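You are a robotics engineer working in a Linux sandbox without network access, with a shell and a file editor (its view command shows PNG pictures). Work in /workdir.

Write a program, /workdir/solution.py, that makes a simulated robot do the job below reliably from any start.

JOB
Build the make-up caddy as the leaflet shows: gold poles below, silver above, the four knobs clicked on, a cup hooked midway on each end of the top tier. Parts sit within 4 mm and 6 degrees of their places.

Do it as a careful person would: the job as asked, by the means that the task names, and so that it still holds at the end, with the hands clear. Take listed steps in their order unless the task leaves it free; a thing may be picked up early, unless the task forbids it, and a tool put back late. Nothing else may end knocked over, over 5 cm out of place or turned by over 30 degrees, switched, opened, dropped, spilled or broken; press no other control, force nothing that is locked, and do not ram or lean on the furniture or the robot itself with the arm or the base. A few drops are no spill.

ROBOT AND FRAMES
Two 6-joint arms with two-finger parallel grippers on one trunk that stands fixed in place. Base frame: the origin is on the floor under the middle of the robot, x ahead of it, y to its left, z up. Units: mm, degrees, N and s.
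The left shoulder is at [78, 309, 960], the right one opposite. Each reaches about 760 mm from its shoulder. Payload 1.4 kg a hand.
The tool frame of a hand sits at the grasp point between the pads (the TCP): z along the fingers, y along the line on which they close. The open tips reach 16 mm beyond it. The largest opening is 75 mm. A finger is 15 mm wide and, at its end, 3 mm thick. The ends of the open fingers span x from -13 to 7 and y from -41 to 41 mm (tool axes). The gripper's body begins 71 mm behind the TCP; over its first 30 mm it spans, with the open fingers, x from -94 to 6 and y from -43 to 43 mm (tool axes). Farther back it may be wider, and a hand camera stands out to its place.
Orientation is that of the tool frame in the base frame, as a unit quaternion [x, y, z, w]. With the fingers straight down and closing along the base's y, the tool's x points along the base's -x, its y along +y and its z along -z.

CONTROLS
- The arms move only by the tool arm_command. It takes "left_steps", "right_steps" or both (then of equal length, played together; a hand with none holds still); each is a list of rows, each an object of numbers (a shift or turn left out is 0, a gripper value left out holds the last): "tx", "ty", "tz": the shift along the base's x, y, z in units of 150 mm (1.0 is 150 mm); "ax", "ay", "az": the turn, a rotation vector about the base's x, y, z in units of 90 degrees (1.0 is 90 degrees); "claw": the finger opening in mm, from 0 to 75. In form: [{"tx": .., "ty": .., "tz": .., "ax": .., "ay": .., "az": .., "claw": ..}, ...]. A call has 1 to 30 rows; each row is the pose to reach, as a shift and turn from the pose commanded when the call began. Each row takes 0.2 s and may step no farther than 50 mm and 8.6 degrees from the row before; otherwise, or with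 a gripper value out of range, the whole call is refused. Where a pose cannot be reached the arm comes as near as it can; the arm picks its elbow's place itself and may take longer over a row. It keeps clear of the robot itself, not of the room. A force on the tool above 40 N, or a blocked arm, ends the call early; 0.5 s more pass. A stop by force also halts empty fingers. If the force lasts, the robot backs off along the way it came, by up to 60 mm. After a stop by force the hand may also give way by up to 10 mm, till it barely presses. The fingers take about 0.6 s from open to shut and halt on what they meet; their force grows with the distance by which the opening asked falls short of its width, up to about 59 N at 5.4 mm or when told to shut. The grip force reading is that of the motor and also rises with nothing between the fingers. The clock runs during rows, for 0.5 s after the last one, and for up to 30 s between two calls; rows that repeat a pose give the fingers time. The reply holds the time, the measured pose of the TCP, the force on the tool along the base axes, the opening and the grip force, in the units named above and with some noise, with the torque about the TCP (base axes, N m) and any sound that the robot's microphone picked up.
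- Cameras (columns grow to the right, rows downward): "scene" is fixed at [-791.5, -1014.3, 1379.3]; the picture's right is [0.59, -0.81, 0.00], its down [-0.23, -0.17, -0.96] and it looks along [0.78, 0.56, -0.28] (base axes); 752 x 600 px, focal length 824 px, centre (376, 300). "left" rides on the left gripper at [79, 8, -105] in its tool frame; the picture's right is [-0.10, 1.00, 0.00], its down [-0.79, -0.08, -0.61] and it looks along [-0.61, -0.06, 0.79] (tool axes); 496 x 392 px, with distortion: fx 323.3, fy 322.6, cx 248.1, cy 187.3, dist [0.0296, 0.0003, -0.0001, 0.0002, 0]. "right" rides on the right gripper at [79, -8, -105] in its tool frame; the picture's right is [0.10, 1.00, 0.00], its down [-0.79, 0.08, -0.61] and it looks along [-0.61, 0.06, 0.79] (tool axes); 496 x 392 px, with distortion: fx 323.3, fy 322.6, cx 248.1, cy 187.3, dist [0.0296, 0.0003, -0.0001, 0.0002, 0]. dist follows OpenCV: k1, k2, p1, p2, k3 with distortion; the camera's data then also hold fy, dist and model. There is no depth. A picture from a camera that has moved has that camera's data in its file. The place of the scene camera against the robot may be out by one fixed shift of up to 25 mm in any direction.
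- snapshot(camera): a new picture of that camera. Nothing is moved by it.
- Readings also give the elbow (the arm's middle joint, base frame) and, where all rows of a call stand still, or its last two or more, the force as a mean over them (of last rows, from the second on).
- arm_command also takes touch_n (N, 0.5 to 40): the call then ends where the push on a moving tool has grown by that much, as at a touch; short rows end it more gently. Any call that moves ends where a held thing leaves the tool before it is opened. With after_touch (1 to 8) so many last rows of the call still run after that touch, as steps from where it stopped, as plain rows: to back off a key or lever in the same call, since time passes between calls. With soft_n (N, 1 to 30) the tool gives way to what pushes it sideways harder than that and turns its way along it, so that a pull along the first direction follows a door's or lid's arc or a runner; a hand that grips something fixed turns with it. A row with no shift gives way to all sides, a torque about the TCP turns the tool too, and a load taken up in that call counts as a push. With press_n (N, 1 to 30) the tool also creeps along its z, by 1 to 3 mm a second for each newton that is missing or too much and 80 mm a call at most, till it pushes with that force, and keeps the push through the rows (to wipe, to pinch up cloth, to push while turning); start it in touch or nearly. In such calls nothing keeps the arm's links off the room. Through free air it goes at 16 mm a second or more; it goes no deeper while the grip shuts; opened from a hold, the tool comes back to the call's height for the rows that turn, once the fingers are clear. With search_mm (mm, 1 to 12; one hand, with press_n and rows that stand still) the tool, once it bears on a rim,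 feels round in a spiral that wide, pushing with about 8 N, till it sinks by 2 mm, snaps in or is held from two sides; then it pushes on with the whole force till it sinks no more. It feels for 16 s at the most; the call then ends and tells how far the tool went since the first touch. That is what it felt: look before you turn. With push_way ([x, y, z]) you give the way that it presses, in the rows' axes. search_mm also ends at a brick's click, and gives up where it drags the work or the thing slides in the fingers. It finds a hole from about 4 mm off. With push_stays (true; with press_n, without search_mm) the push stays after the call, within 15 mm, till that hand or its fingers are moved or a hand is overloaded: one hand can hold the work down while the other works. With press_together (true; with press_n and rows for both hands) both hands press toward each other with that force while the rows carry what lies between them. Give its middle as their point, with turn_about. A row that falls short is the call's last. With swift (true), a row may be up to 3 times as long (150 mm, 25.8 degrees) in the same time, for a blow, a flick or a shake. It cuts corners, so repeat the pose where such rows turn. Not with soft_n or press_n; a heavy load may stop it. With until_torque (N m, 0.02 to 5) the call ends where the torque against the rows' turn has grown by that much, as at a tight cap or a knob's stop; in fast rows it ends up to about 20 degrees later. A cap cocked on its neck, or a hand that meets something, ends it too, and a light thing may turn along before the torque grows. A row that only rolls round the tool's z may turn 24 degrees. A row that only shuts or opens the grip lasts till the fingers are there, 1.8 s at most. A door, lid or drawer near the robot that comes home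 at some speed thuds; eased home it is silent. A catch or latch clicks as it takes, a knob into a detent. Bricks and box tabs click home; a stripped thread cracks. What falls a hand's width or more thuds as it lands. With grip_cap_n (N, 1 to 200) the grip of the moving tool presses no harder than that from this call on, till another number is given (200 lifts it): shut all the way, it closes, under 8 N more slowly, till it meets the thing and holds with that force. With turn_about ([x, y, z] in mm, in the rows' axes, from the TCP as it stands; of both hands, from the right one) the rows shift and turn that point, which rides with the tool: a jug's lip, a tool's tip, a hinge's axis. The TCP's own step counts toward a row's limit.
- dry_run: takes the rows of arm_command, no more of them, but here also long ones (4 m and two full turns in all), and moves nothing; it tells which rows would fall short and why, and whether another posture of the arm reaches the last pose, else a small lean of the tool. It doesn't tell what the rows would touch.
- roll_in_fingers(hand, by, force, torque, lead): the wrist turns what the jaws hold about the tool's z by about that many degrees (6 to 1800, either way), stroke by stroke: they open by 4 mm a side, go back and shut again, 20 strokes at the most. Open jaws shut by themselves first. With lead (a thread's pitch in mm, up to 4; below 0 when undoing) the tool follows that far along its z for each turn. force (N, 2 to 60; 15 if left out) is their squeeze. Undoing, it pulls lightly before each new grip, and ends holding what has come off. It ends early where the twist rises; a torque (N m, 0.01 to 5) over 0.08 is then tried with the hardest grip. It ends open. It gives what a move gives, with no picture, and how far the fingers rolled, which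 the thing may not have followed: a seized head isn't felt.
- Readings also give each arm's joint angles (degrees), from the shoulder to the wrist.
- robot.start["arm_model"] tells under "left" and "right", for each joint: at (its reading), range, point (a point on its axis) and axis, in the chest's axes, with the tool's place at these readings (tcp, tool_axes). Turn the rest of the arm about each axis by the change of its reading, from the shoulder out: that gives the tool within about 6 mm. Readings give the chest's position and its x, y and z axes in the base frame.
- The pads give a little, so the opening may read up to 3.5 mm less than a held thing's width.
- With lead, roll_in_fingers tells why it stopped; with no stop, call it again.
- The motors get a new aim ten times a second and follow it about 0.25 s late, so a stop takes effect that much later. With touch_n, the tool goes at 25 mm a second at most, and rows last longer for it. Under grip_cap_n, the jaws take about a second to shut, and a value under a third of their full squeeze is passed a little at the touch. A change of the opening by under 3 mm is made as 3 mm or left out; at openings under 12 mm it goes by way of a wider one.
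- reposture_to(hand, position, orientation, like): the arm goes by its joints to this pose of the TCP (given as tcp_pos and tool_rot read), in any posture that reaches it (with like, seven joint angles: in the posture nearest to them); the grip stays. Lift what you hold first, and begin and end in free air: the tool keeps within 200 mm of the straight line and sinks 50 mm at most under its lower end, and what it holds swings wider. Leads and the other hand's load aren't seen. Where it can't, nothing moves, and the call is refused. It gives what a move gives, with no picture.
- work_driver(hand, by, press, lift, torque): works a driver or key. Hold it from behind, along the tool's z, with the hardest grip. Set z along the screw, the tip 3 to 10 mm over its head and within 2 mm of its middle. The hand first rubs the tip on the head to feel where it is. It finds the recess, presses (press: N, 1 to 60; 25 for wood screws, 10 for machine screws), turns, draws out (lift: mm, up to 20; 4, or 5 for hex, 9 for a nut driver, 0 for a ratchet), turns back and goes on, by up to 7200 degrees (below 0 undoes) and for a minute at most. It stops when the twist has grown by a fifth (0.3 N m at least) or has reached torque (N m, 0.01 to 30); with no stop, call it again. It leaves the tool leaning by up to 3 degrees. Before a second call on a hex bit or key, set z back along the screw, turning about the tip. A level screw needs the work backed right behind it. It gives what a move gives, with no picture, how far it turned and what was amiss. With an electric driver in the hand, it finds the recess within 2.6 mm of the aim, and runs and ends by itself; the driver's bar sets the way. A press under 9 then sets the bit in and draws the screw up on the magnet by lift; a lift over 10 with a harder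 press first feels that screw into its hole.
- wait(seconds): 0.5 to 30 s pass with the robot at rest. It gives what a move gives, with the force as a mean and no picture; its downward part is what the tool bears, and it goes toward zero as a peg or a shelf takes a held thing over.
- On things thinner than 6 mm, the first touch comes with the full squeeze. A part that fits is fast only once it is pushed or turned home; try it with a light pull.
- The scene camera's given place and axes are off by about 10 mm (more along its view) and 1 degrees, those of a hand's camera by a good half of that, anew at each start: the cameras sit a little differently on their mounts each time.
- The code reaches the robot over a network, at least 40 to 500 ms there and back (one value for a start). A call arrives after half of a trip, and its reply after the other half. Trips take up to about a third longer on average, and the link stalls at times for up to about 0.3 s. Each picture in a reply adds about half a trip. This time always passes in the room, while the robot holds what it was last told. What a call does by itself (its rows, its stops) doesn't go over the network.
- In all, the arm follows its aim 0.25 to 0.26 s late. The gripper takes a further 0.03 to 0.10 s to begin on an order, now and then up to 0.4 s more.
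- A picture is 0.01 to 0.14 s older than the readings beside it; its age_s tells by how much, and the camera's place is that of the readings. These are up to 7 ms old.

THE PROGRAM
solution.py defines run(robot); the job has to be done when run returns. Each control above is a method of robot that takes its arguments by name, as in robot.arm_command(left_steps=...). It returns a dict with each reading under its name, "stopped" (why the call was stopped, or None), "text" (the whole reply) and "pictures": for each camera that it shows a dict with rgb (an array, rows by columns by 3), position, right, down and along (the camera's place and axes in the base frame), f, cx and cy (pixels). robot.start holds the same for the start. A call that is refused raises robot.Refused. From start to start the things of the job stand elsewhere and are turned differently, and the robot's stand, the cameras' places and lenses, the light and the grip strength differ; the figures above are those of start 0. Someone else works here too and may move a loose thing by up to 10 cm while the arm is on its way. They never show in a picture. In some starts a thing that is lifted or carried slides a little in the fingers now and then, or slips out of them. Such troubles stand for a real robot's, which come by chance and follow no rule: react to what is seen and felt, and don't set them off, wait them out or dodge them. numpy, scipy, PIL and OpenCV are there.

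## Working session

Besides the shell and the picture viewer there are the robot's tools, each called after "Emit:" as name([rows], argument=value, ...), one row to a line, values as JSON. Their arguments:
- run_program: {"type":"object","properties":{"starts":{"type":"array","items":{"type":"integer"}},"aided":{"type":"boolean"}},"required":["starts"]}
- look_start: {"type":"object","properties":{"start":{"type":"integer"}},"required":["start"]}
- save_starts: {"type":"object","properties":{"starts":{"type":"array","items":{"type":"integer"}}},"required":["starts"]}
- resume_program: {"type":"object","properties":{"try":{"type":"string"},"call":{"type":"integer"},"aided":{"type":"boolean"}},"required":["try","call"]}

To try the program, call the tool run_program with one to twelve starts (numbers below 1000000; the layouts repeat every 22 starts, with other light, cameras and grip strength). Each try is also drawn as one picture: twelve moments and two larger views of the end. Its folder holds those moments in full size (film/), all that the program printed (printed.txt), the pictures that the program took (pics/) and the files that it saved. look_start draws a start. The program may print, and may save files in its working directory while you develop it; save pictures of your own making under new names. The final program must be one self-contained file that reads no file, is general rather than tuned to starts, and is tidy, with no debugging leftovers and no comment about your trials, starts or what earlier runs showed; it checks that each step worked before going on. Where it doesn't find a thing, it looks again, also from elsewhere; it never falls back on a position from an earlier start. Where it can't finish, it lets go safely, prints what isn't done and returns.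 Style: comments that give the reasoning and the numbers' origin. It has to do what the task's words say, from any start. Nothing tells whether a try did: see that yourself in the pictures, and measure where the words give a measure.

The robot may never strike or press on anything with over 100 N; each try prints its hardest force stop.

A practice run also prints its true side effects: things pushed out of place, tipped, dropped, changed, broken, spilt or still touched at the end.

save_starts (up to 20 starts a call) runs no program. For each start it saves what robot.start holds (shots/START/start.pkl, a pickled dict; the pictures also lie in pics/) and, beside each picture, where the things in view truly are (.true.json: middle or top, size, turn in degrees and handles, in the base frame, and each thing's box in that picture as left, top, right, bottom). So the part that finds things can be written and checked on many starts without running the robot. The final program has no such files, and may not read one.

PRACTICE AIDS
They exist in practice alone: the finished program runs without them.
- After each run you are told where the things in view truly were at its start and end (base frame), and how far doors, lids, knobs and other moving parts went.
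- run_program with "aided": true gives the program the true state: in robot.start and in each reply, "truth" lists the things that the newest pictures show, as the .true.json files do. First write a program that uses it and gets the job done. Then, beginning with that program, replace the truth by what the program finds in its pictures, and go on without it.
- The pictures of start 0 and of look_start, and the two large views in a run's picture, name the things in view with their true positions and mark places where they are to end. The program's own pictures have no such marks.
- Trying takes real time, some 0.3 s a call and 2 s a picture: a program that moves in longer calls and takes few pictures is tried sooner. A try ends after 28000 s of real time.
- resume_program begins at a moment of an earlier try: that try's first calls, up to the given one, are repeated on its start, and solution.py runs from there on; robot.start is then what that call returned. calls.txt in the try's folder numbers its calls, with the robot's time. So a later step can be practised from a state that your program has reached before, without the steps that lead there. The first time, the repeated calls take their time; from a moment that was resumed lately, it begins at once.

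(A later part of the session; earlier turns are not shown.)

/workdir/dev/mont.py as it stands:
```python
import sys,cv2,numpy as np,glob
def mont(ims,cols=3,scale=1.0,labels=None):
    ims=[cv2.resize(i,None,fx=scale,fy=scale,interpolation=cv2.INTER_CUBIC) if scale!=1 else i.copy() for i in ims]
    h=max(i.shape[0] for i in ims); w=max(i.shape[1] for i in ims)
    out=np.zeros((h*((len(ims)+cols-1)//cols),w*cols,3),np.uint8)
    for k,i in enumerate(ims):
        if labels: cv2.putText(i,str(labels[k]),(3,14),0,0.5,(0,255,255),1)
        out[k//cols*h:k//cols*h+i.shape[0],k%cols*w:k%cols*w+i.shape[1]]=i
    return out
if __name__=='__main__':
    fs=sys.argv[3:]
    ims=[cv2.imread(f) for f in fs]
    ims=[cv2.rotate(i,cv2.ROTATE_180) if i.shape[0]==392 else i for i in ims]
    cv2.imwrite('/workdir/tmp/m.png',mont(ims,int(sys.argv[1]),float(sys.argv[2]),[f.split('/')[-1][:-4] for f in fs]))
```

View /workdir/tmp/m.png

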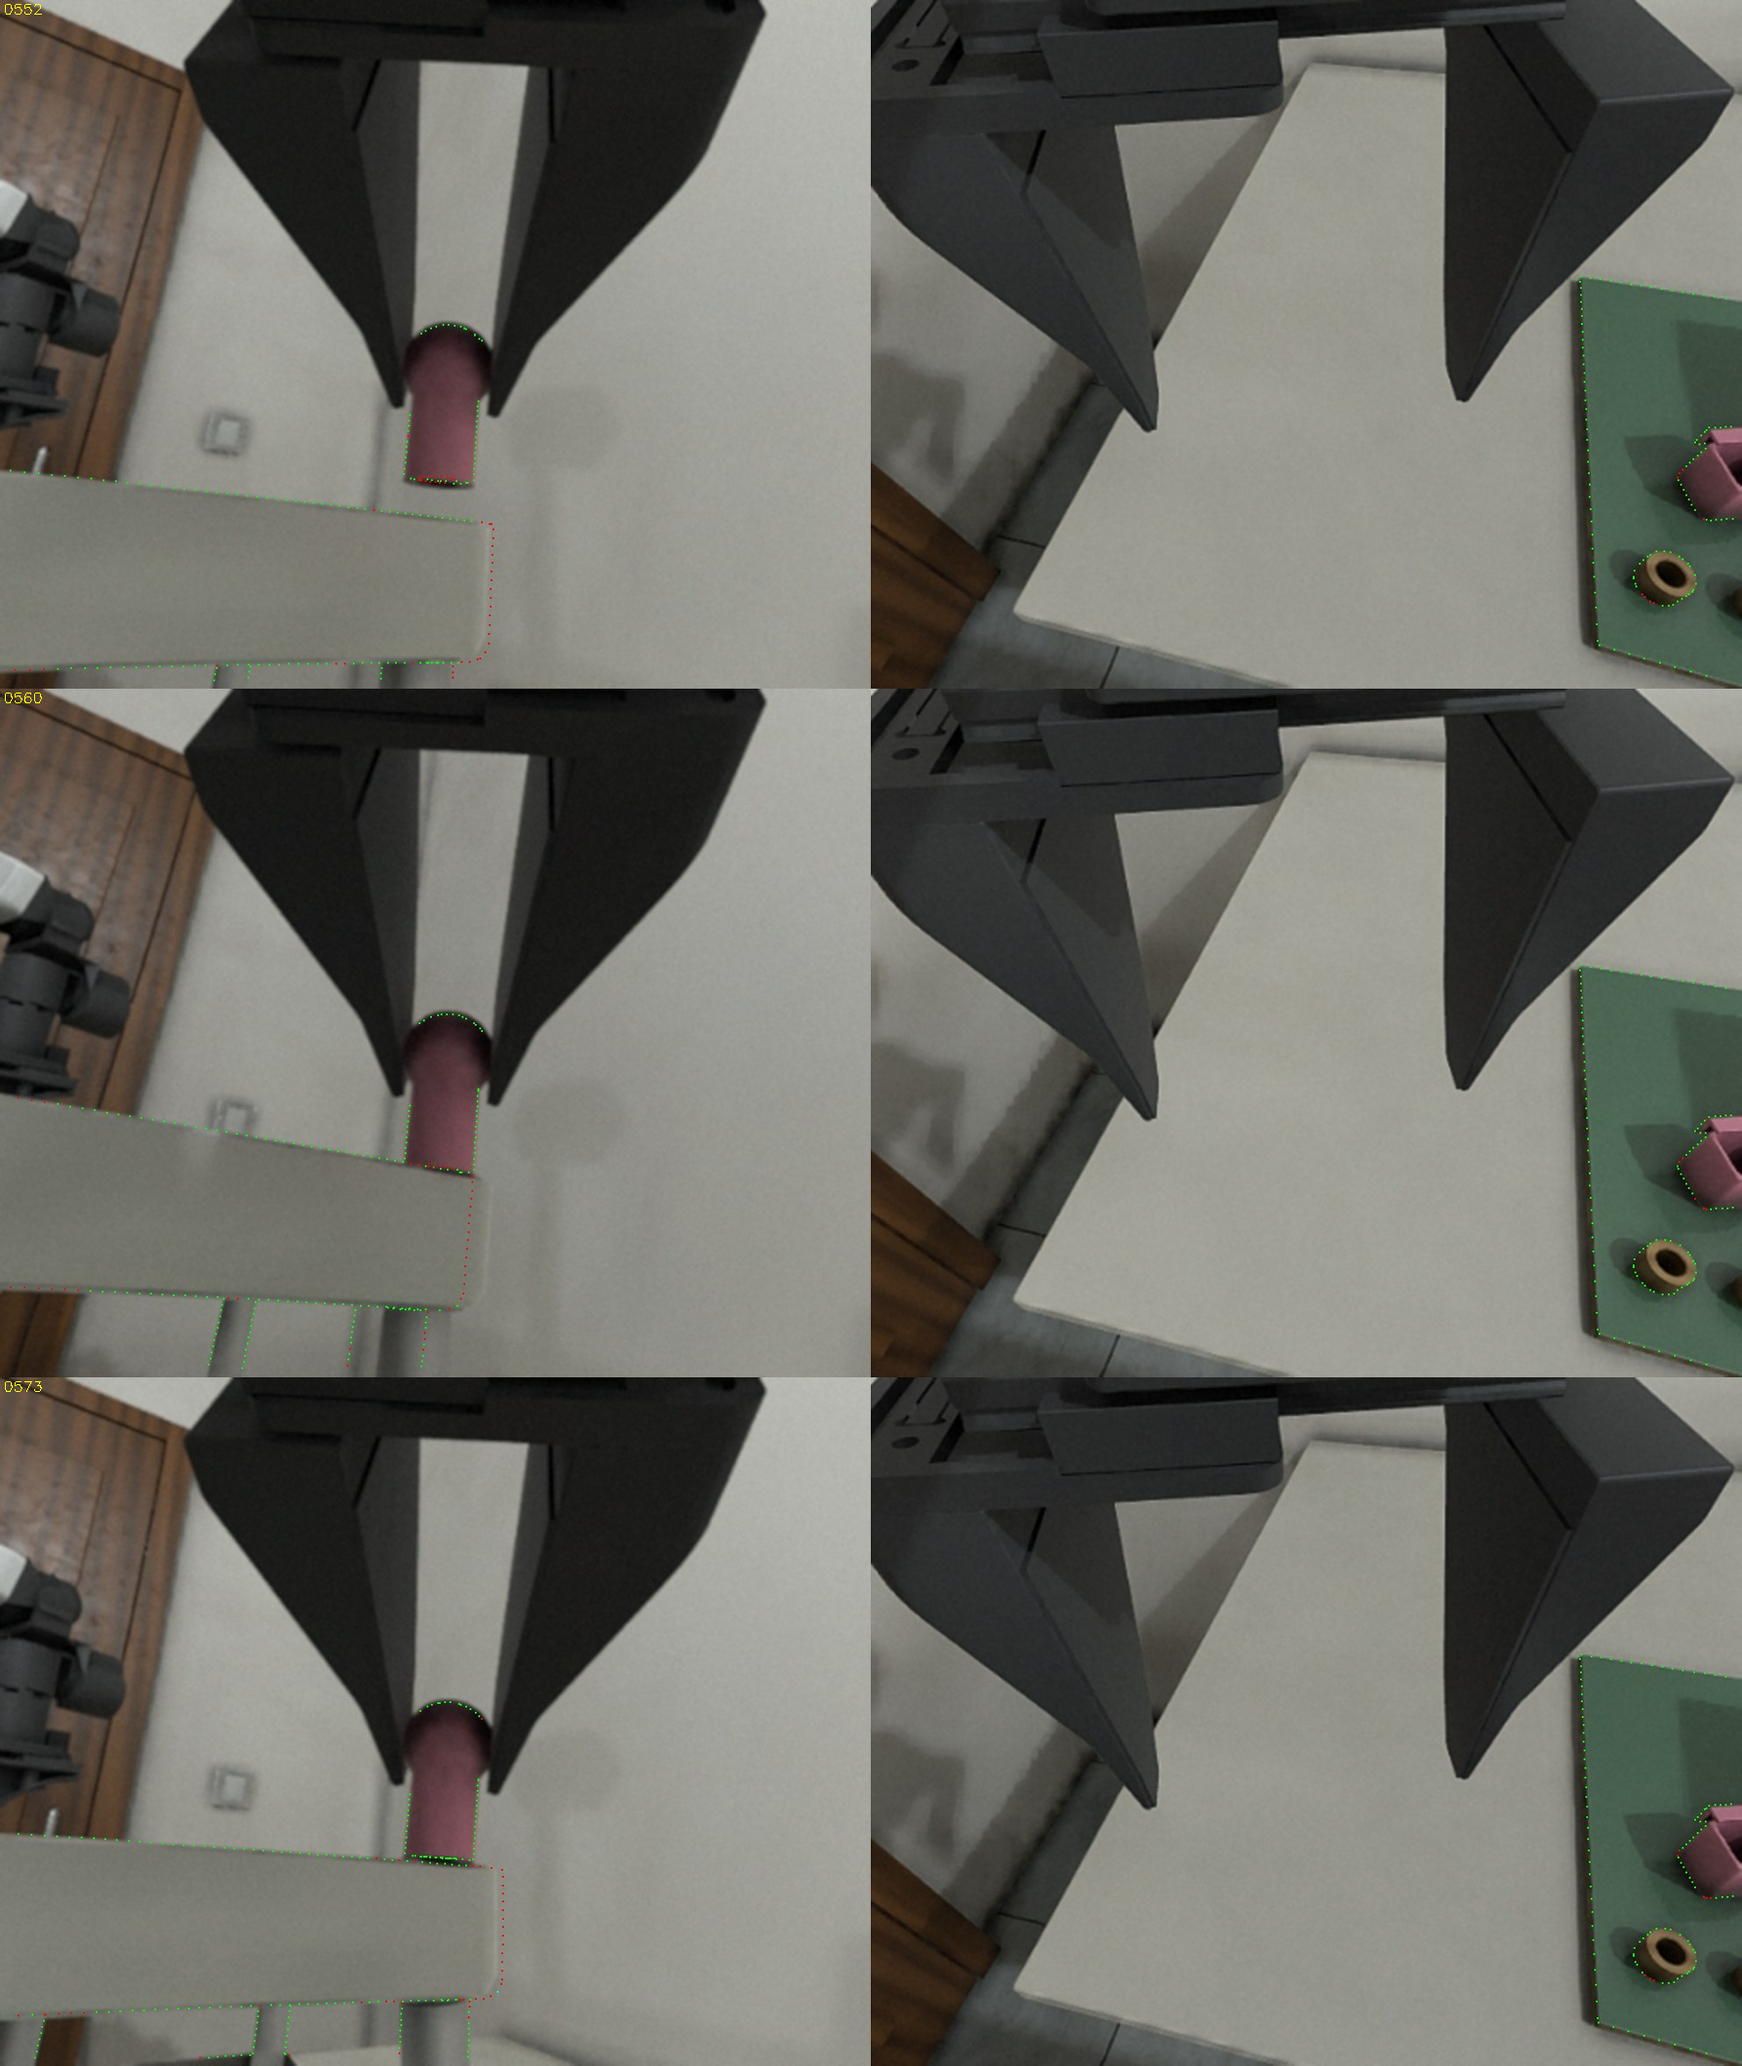

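```bash
cd /workdir/runs; show(){ awk -v a=$2 -v b=$3 '$1>=a && $1<=b' 011_start$1/log.txt | grep -v "merit\|prepare" | cut -c1-150; }; echo "#8 gold1"; show 8 70 140 | tail -42; echo "#18 gold1"; show 18 70 130 | tail -36
```

```text
#8 gold1
81 128   push [0.1 -0.5 -2.1 -0.2 -0.0 -0.1] 791.33 [1.9 -0.2 -2.3] 2.92 
82 129   push [-0.3 -0.3 -2.5 -0.2 -0.1 0.1] 788.80 [2.8 0.7 3.4] 5.37 
82 129   down [-0.3 -0.5 -1.7 -0.2 -0.1 0.1] [2.8 0.7 3.4]
86 132     look ((base 0.90))
86 132   rests [-0.8 -0.2 -0.0 -0.1 0.1 -0.4]
87 132 done base cpu 24.76
87 132 == gold pole 1
87 132  direct (0.13 0.17 0.17 0.14) right
91 144     refit gold pole 0.57 0.72
91 144     look ((gold pole 0.72))
91 144   pick gold pole [-0.3 3.1 0.3 0.3 0.3 0.0]
93 147     look ((gold pole 0.70))
93 147   pick gold pole [1.1 5.7 -0.6 0.8 0.1 0.0]
96 150   at [-0.4 -0.4 1.1 -0.3 -0.2 0.3] [0.4 -0.2 -1.1]
97 151   width 12.70 14
99 153     look ((gold pole 0.78))
99 153   held [-1.0 0.1 -0.2 -0.1 -1.8 -0.0] 12.70
99 153   watch -4.24 1 [-340.3 499.8 319.4]
100 153     look ((base 0.50))
103 157     refit base 0.28 0.50
103 157     look ((gold pole 0.81) (base 0.50))
103 157   hover [-1.8 0.2 0.4 -0.1 -2.4 0.2]
107 162     look ((gold pole 0.79) (base 0.90))
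107 162   gap 12 [6.4 2.2 34.5 -1.8 0.2 0.1] [5.4 2.8 2.3 -1.6 0.3 0.0]
111 164     look ((gold pole 0.84) (base 0.82))
111 164   gap 3 [4.8 1.1 17.4 0.8 1.8 0.0] [4.3 0.7 -4.9 0.6 1.9 0.0]
115 166     look ((gold pole 0.78) (base 0.80))
115 166   gap 3 [-0.3 -0.6 23.3 0.1 -0.6 -0.0] [-0.9 0.0 0.8 0.3 -0.5 -0.0]
119 168     look ((gold pole 0.81) (base 0.84))
119 168   gap 3 [1.3 -0.1 23.6 -0.0 0.2 0.0] [0.1 -0.3 0.2 -0.1 0.3 0.0]
122 172   push [0.7 0.1 -3.2 0.1 -0.3 0.1] 867.96 [0.4 0.3 -0.2] 1.81 
123 173   push [1.0 0.2 -3.6 0.2 -0.3 -0.1] 864.36 [-1.4 -0.6 0.7] 3.20 
124 174   push [2.8 1.8 -0.6 0.5 -1.3 0.1] 863.82 [-1.0 -0.3 4.8] 7.68 
125 174   eased [2.9 0.6 17.0 0.3 -0.6 -0.0] [0.1 0.6 -1.2] False 
128 176     look ((gold pole 0.89) (base 0.90))
128 176   hover [-4.9 0.5 0.5 0.1 -2.8 0.8]
132 178     look ((gold pole 0.88) (base 0.85))
132 178   gap 12 [0.7 -0.9 32.7 -0.1 0.2 0.0] [0.4 -0.2 0.9 -0.1 0.2 0.0]
136 180     look ((gold pole 0.86) (base 0.78))
136 180   gap 3 [-1.1 -0.6 21.5 0.0 0.0 -0.0] [-0.2 -0.4 0.5 0.1 -0.3 -0.0]
139 183   push [0.3 0.7 -5.6 0.1 -0.2 0.1] 865.19 [-1.8 -0.6 -0.1] -0.53 
140 184   push [2.0 0.8 -0.5 0.2 -0.5 -0.1] 864.67 [-1.2 -0.8 2.3] 3.96 
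#18 gold1
85 147     look ((base 0.86))
85 147   held [-0.5 -0.1 -1.2 0.4 -0.2 0.1] 2.70
91 155   push [-0.5 -0.1 -4.2 0.0 -0.5 0.3] 797.19 [0.2 0.0 -1.1] 0.81 
92 156   push [-0.2 -0.0 -6.4 -0.0 -0.0 -0.0] 790.29 [-2.6 -0.6 -1.4] -0.61 
92 156   down [-0.2 -0.0 -1.5 -0.0 -0.0 -0.0] [-2.6 -0.6 -1.4]
95 159     look ((base 0.90))
95 159   rests [0.5 0.1 -0.3 -0.5 -0.2 0.2]
96 159 done base cpu 28.98
96 159 == gold pole 1
96 159  direct (0.05 0.27 0.46 0.07) right
99 166     refit gold pole 0.34 0.76
99 166     look ((gold pole 0.76))
99 166   pick gold pole [0.7 4.2 0.3 1.2 -0.2 -0.0]
101 169     look ((gold pole 0.57))
101 169   pick gold pole [0.3 4.1 0.3 1.5 -0.1 -0.0]
102 173   at [0.2 0.5 -0.3 0.4 -0.0 0.3] [-0.1 -1.6 -0.8]
103 174   width 12.90 14
106 177     refit gold pole 0.44 0.64
106 177     look ((gold pole 0.64))
106 177   held [-1.7 -0.3 7.4 -2.2 0.9 -3.0] 12.90
106 177   watch -4.10 1 [-290.9 482.7 319.7]
107 177     look ((base 0.50))
110 184     look ((gold pole 0.73) (base 0.50))
110 184   hover [-2.1 -0.0 7.1 -2.4 0.9 -2.9]
114 189     look ((gold pole 0.72) (base 0.91))
114 189   gap 12 [3.6 2.1 32.5 0.1 0.1 -0.0] [3.1 1.4 1.7 0.1 0.2 -0.0]
118 192     look ((gold pole 0.71) (base 0.93))
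118 192   gap 3 [-0.9 -0.2 21.9 0.1 0.5 -0.0] [-0.5 0.4 0.3 0.0 0.3 -0.0]
119 194   push [0.0 0.0 -5.0 0.1 -0.2 -0.2] 872.20 [-0.3 -0.3 -0.3] 0.08 
120 195   push [0.0 0.6 -4.8 -0.0 -0.2 -0.3] 867.45 [0.2 -0.7 0.6] 0.34 
121 196   push [2.4 1.1 -1.4 0.3 -0.5 -0.3] 866.07 [-3.3 -0.9 5.7] 3.91 
122 197   eased [2.9 1.6 12.4 0.3 -0.8 0.0] [0.9 1.0 -0.7] False 
125 198     look ((gold pole 0.77) (base 0.92))
125 198   hover [-2.5 -0.1 7.7 -2.6 1.7 -2.8]
127 198     look ((gold pole 0.77) (base 0.92))
127 198   gap 12 [1.6 1.9 32.3 0.3 -0.4 0.0] [0.1 0.1 0.2 0.0 -0.0 0.0]
```

```bash
cd /workdir/runs; python3 /workdir/dev/mont.py 3 0.66 011_start8/ov/009{1,3,9}.jpg 011_start18/ov/0099.jpg 011_start18/ov/010{1,6}.jpg; grep -h "mat \|fingers" 011_start{8,18}/log.txt | cut -c1-200
```

```text
3 4 fingers left ((0.93 120) (0.88 123))
5 6 fingers left ((0.93 123) (0.87 120))
8 10 fingers right ((0.96 115) (0.93 113))
10 12 fingers right ((0.92 118) (0.93 131))
42 64 mat [599.2 -39.4 753.4 0.0 0.1 -0.5] (0.65 1528) ([-1.6 0.1 -1.1 -1.5 2.3 3.3] [-1.1 0.3 -0.8 1.4 -1.0 -2.2])
853 907 TROUBLE knob 3 the knob has shifted in the fingers
875 936 TROUBLE knob 3 the knob has shifted in the fingers
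954 1024 TROUBLE knob 4 the knob has shifted in the fingers
981 1053 TROUBLE knob 4 the knob has shifted in the fingers
3 4 fingers left ((0.99 102) (0.96 99))
5 6 fingers left ((0.94 117) (0.81 126))
8 12 fingers right ((0.98 113) (0.89 112))
10 14 fingers right ((0.94 126) (0.99 128))
43 66 mat [402.7 62.1 754.5 0.0 0.1 0.1] (0.57 1445) ([0.5 0.4 -1.7 0.5 -0.7 0.2] [-0.1 0.5 -1.6 -0.4 0.9 -1.4])
723 990 TROUBLE knob 1 the knob has shifted in the fingers
807 1115 TROUBLE knob 2 the knob has shifted in the fingers
852 1168 TROUBLE knob 2 the knob has shifted in the fingers
```

View /workdir/tmp/m.png

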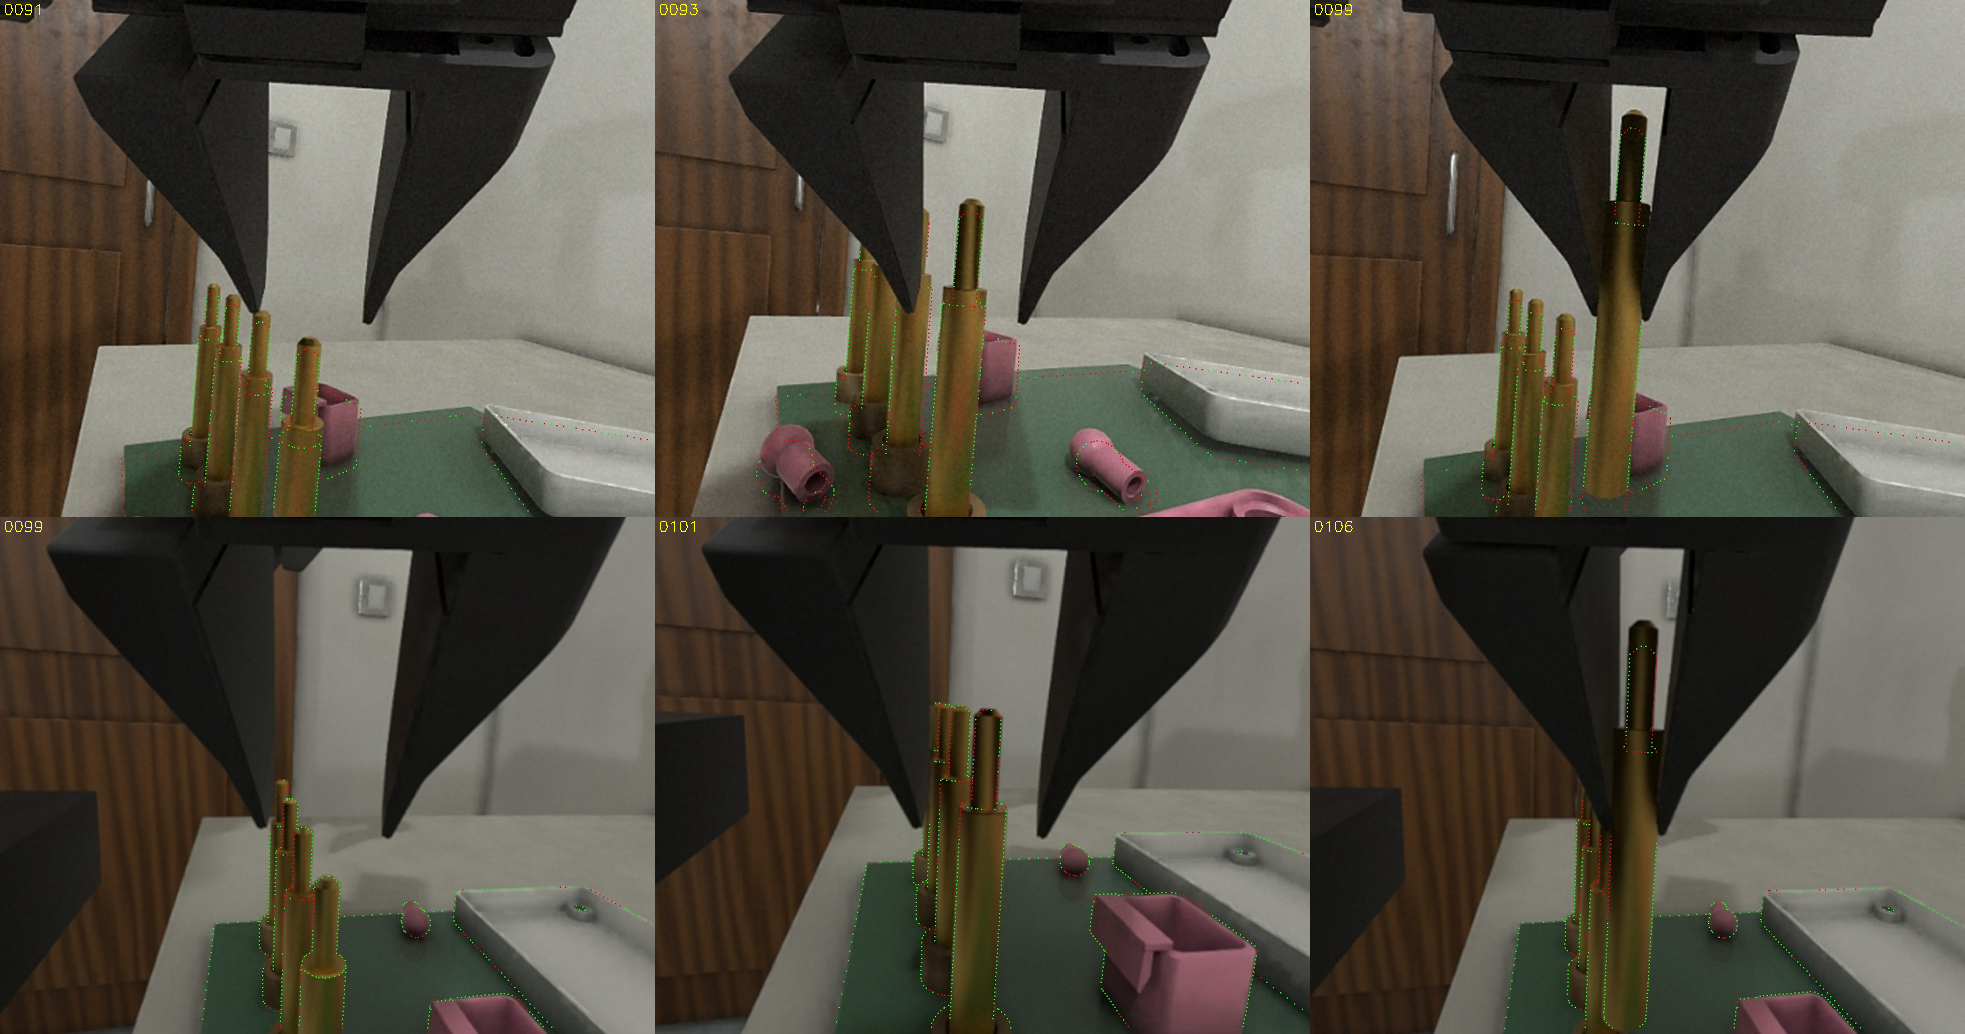

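```bash
cd /workdir; wc -l dev/src/*.py dev/*.py; ls runs | tail -30; df -h . | tail -1
```

```text
   175 dev/src/10_geometry.py
   171 dev/src/20_shapes.py
   104 dev/src/30_filter.py
   220 dev/src/40_vision.py
   166 dev/src/50_finding.py
    66 dev/src/60_arm.py
   283 dev/src/70_planning.py
   320 dev/src/80_bench.py
   498 dev/src/90_job.py
    77 dev/ba.py
     4 dev/build.py
  2019 dev/caddy.py
    10 dev/crop.py
    17 dev/dbg.py
     8 dev/ed.py
    63 dev/fake.py
    99 dev/lib0.py
    14 dev/mont.py
    73 dev/runner.py
    11 dev/t1.py
    14 dev/t10.py
    13 dev/t11.py
    32 dev/t12.py
    16 dev/t13.py
    13 dev/t2.py
    16 dev/t3.py
    55 dev/t4.py
    43 dev/t5.py
    36 dev/t6.py
    21 dev/t7.py
    17 dev/t8.py
    20 dev/t9.py
    20 dev/top.py
   168 dev/vis0.py
  4882 total
004_start0
004_start19
005_start12
005_start18
005_start2
005_start9
006_start1
006_start10
006_start11
006_start16
006_start17
006_start2
006_start3
006_start6
006_start7
006_start8
007_start0
007_start2
008_start0
008_start3
009_start0
010_start0
011_start1
011_start11
011_start12
011_start16
011_start18
011_start2
011_start3
011_start8
/dev/vda        252G  7.5G   74G  10% /
```

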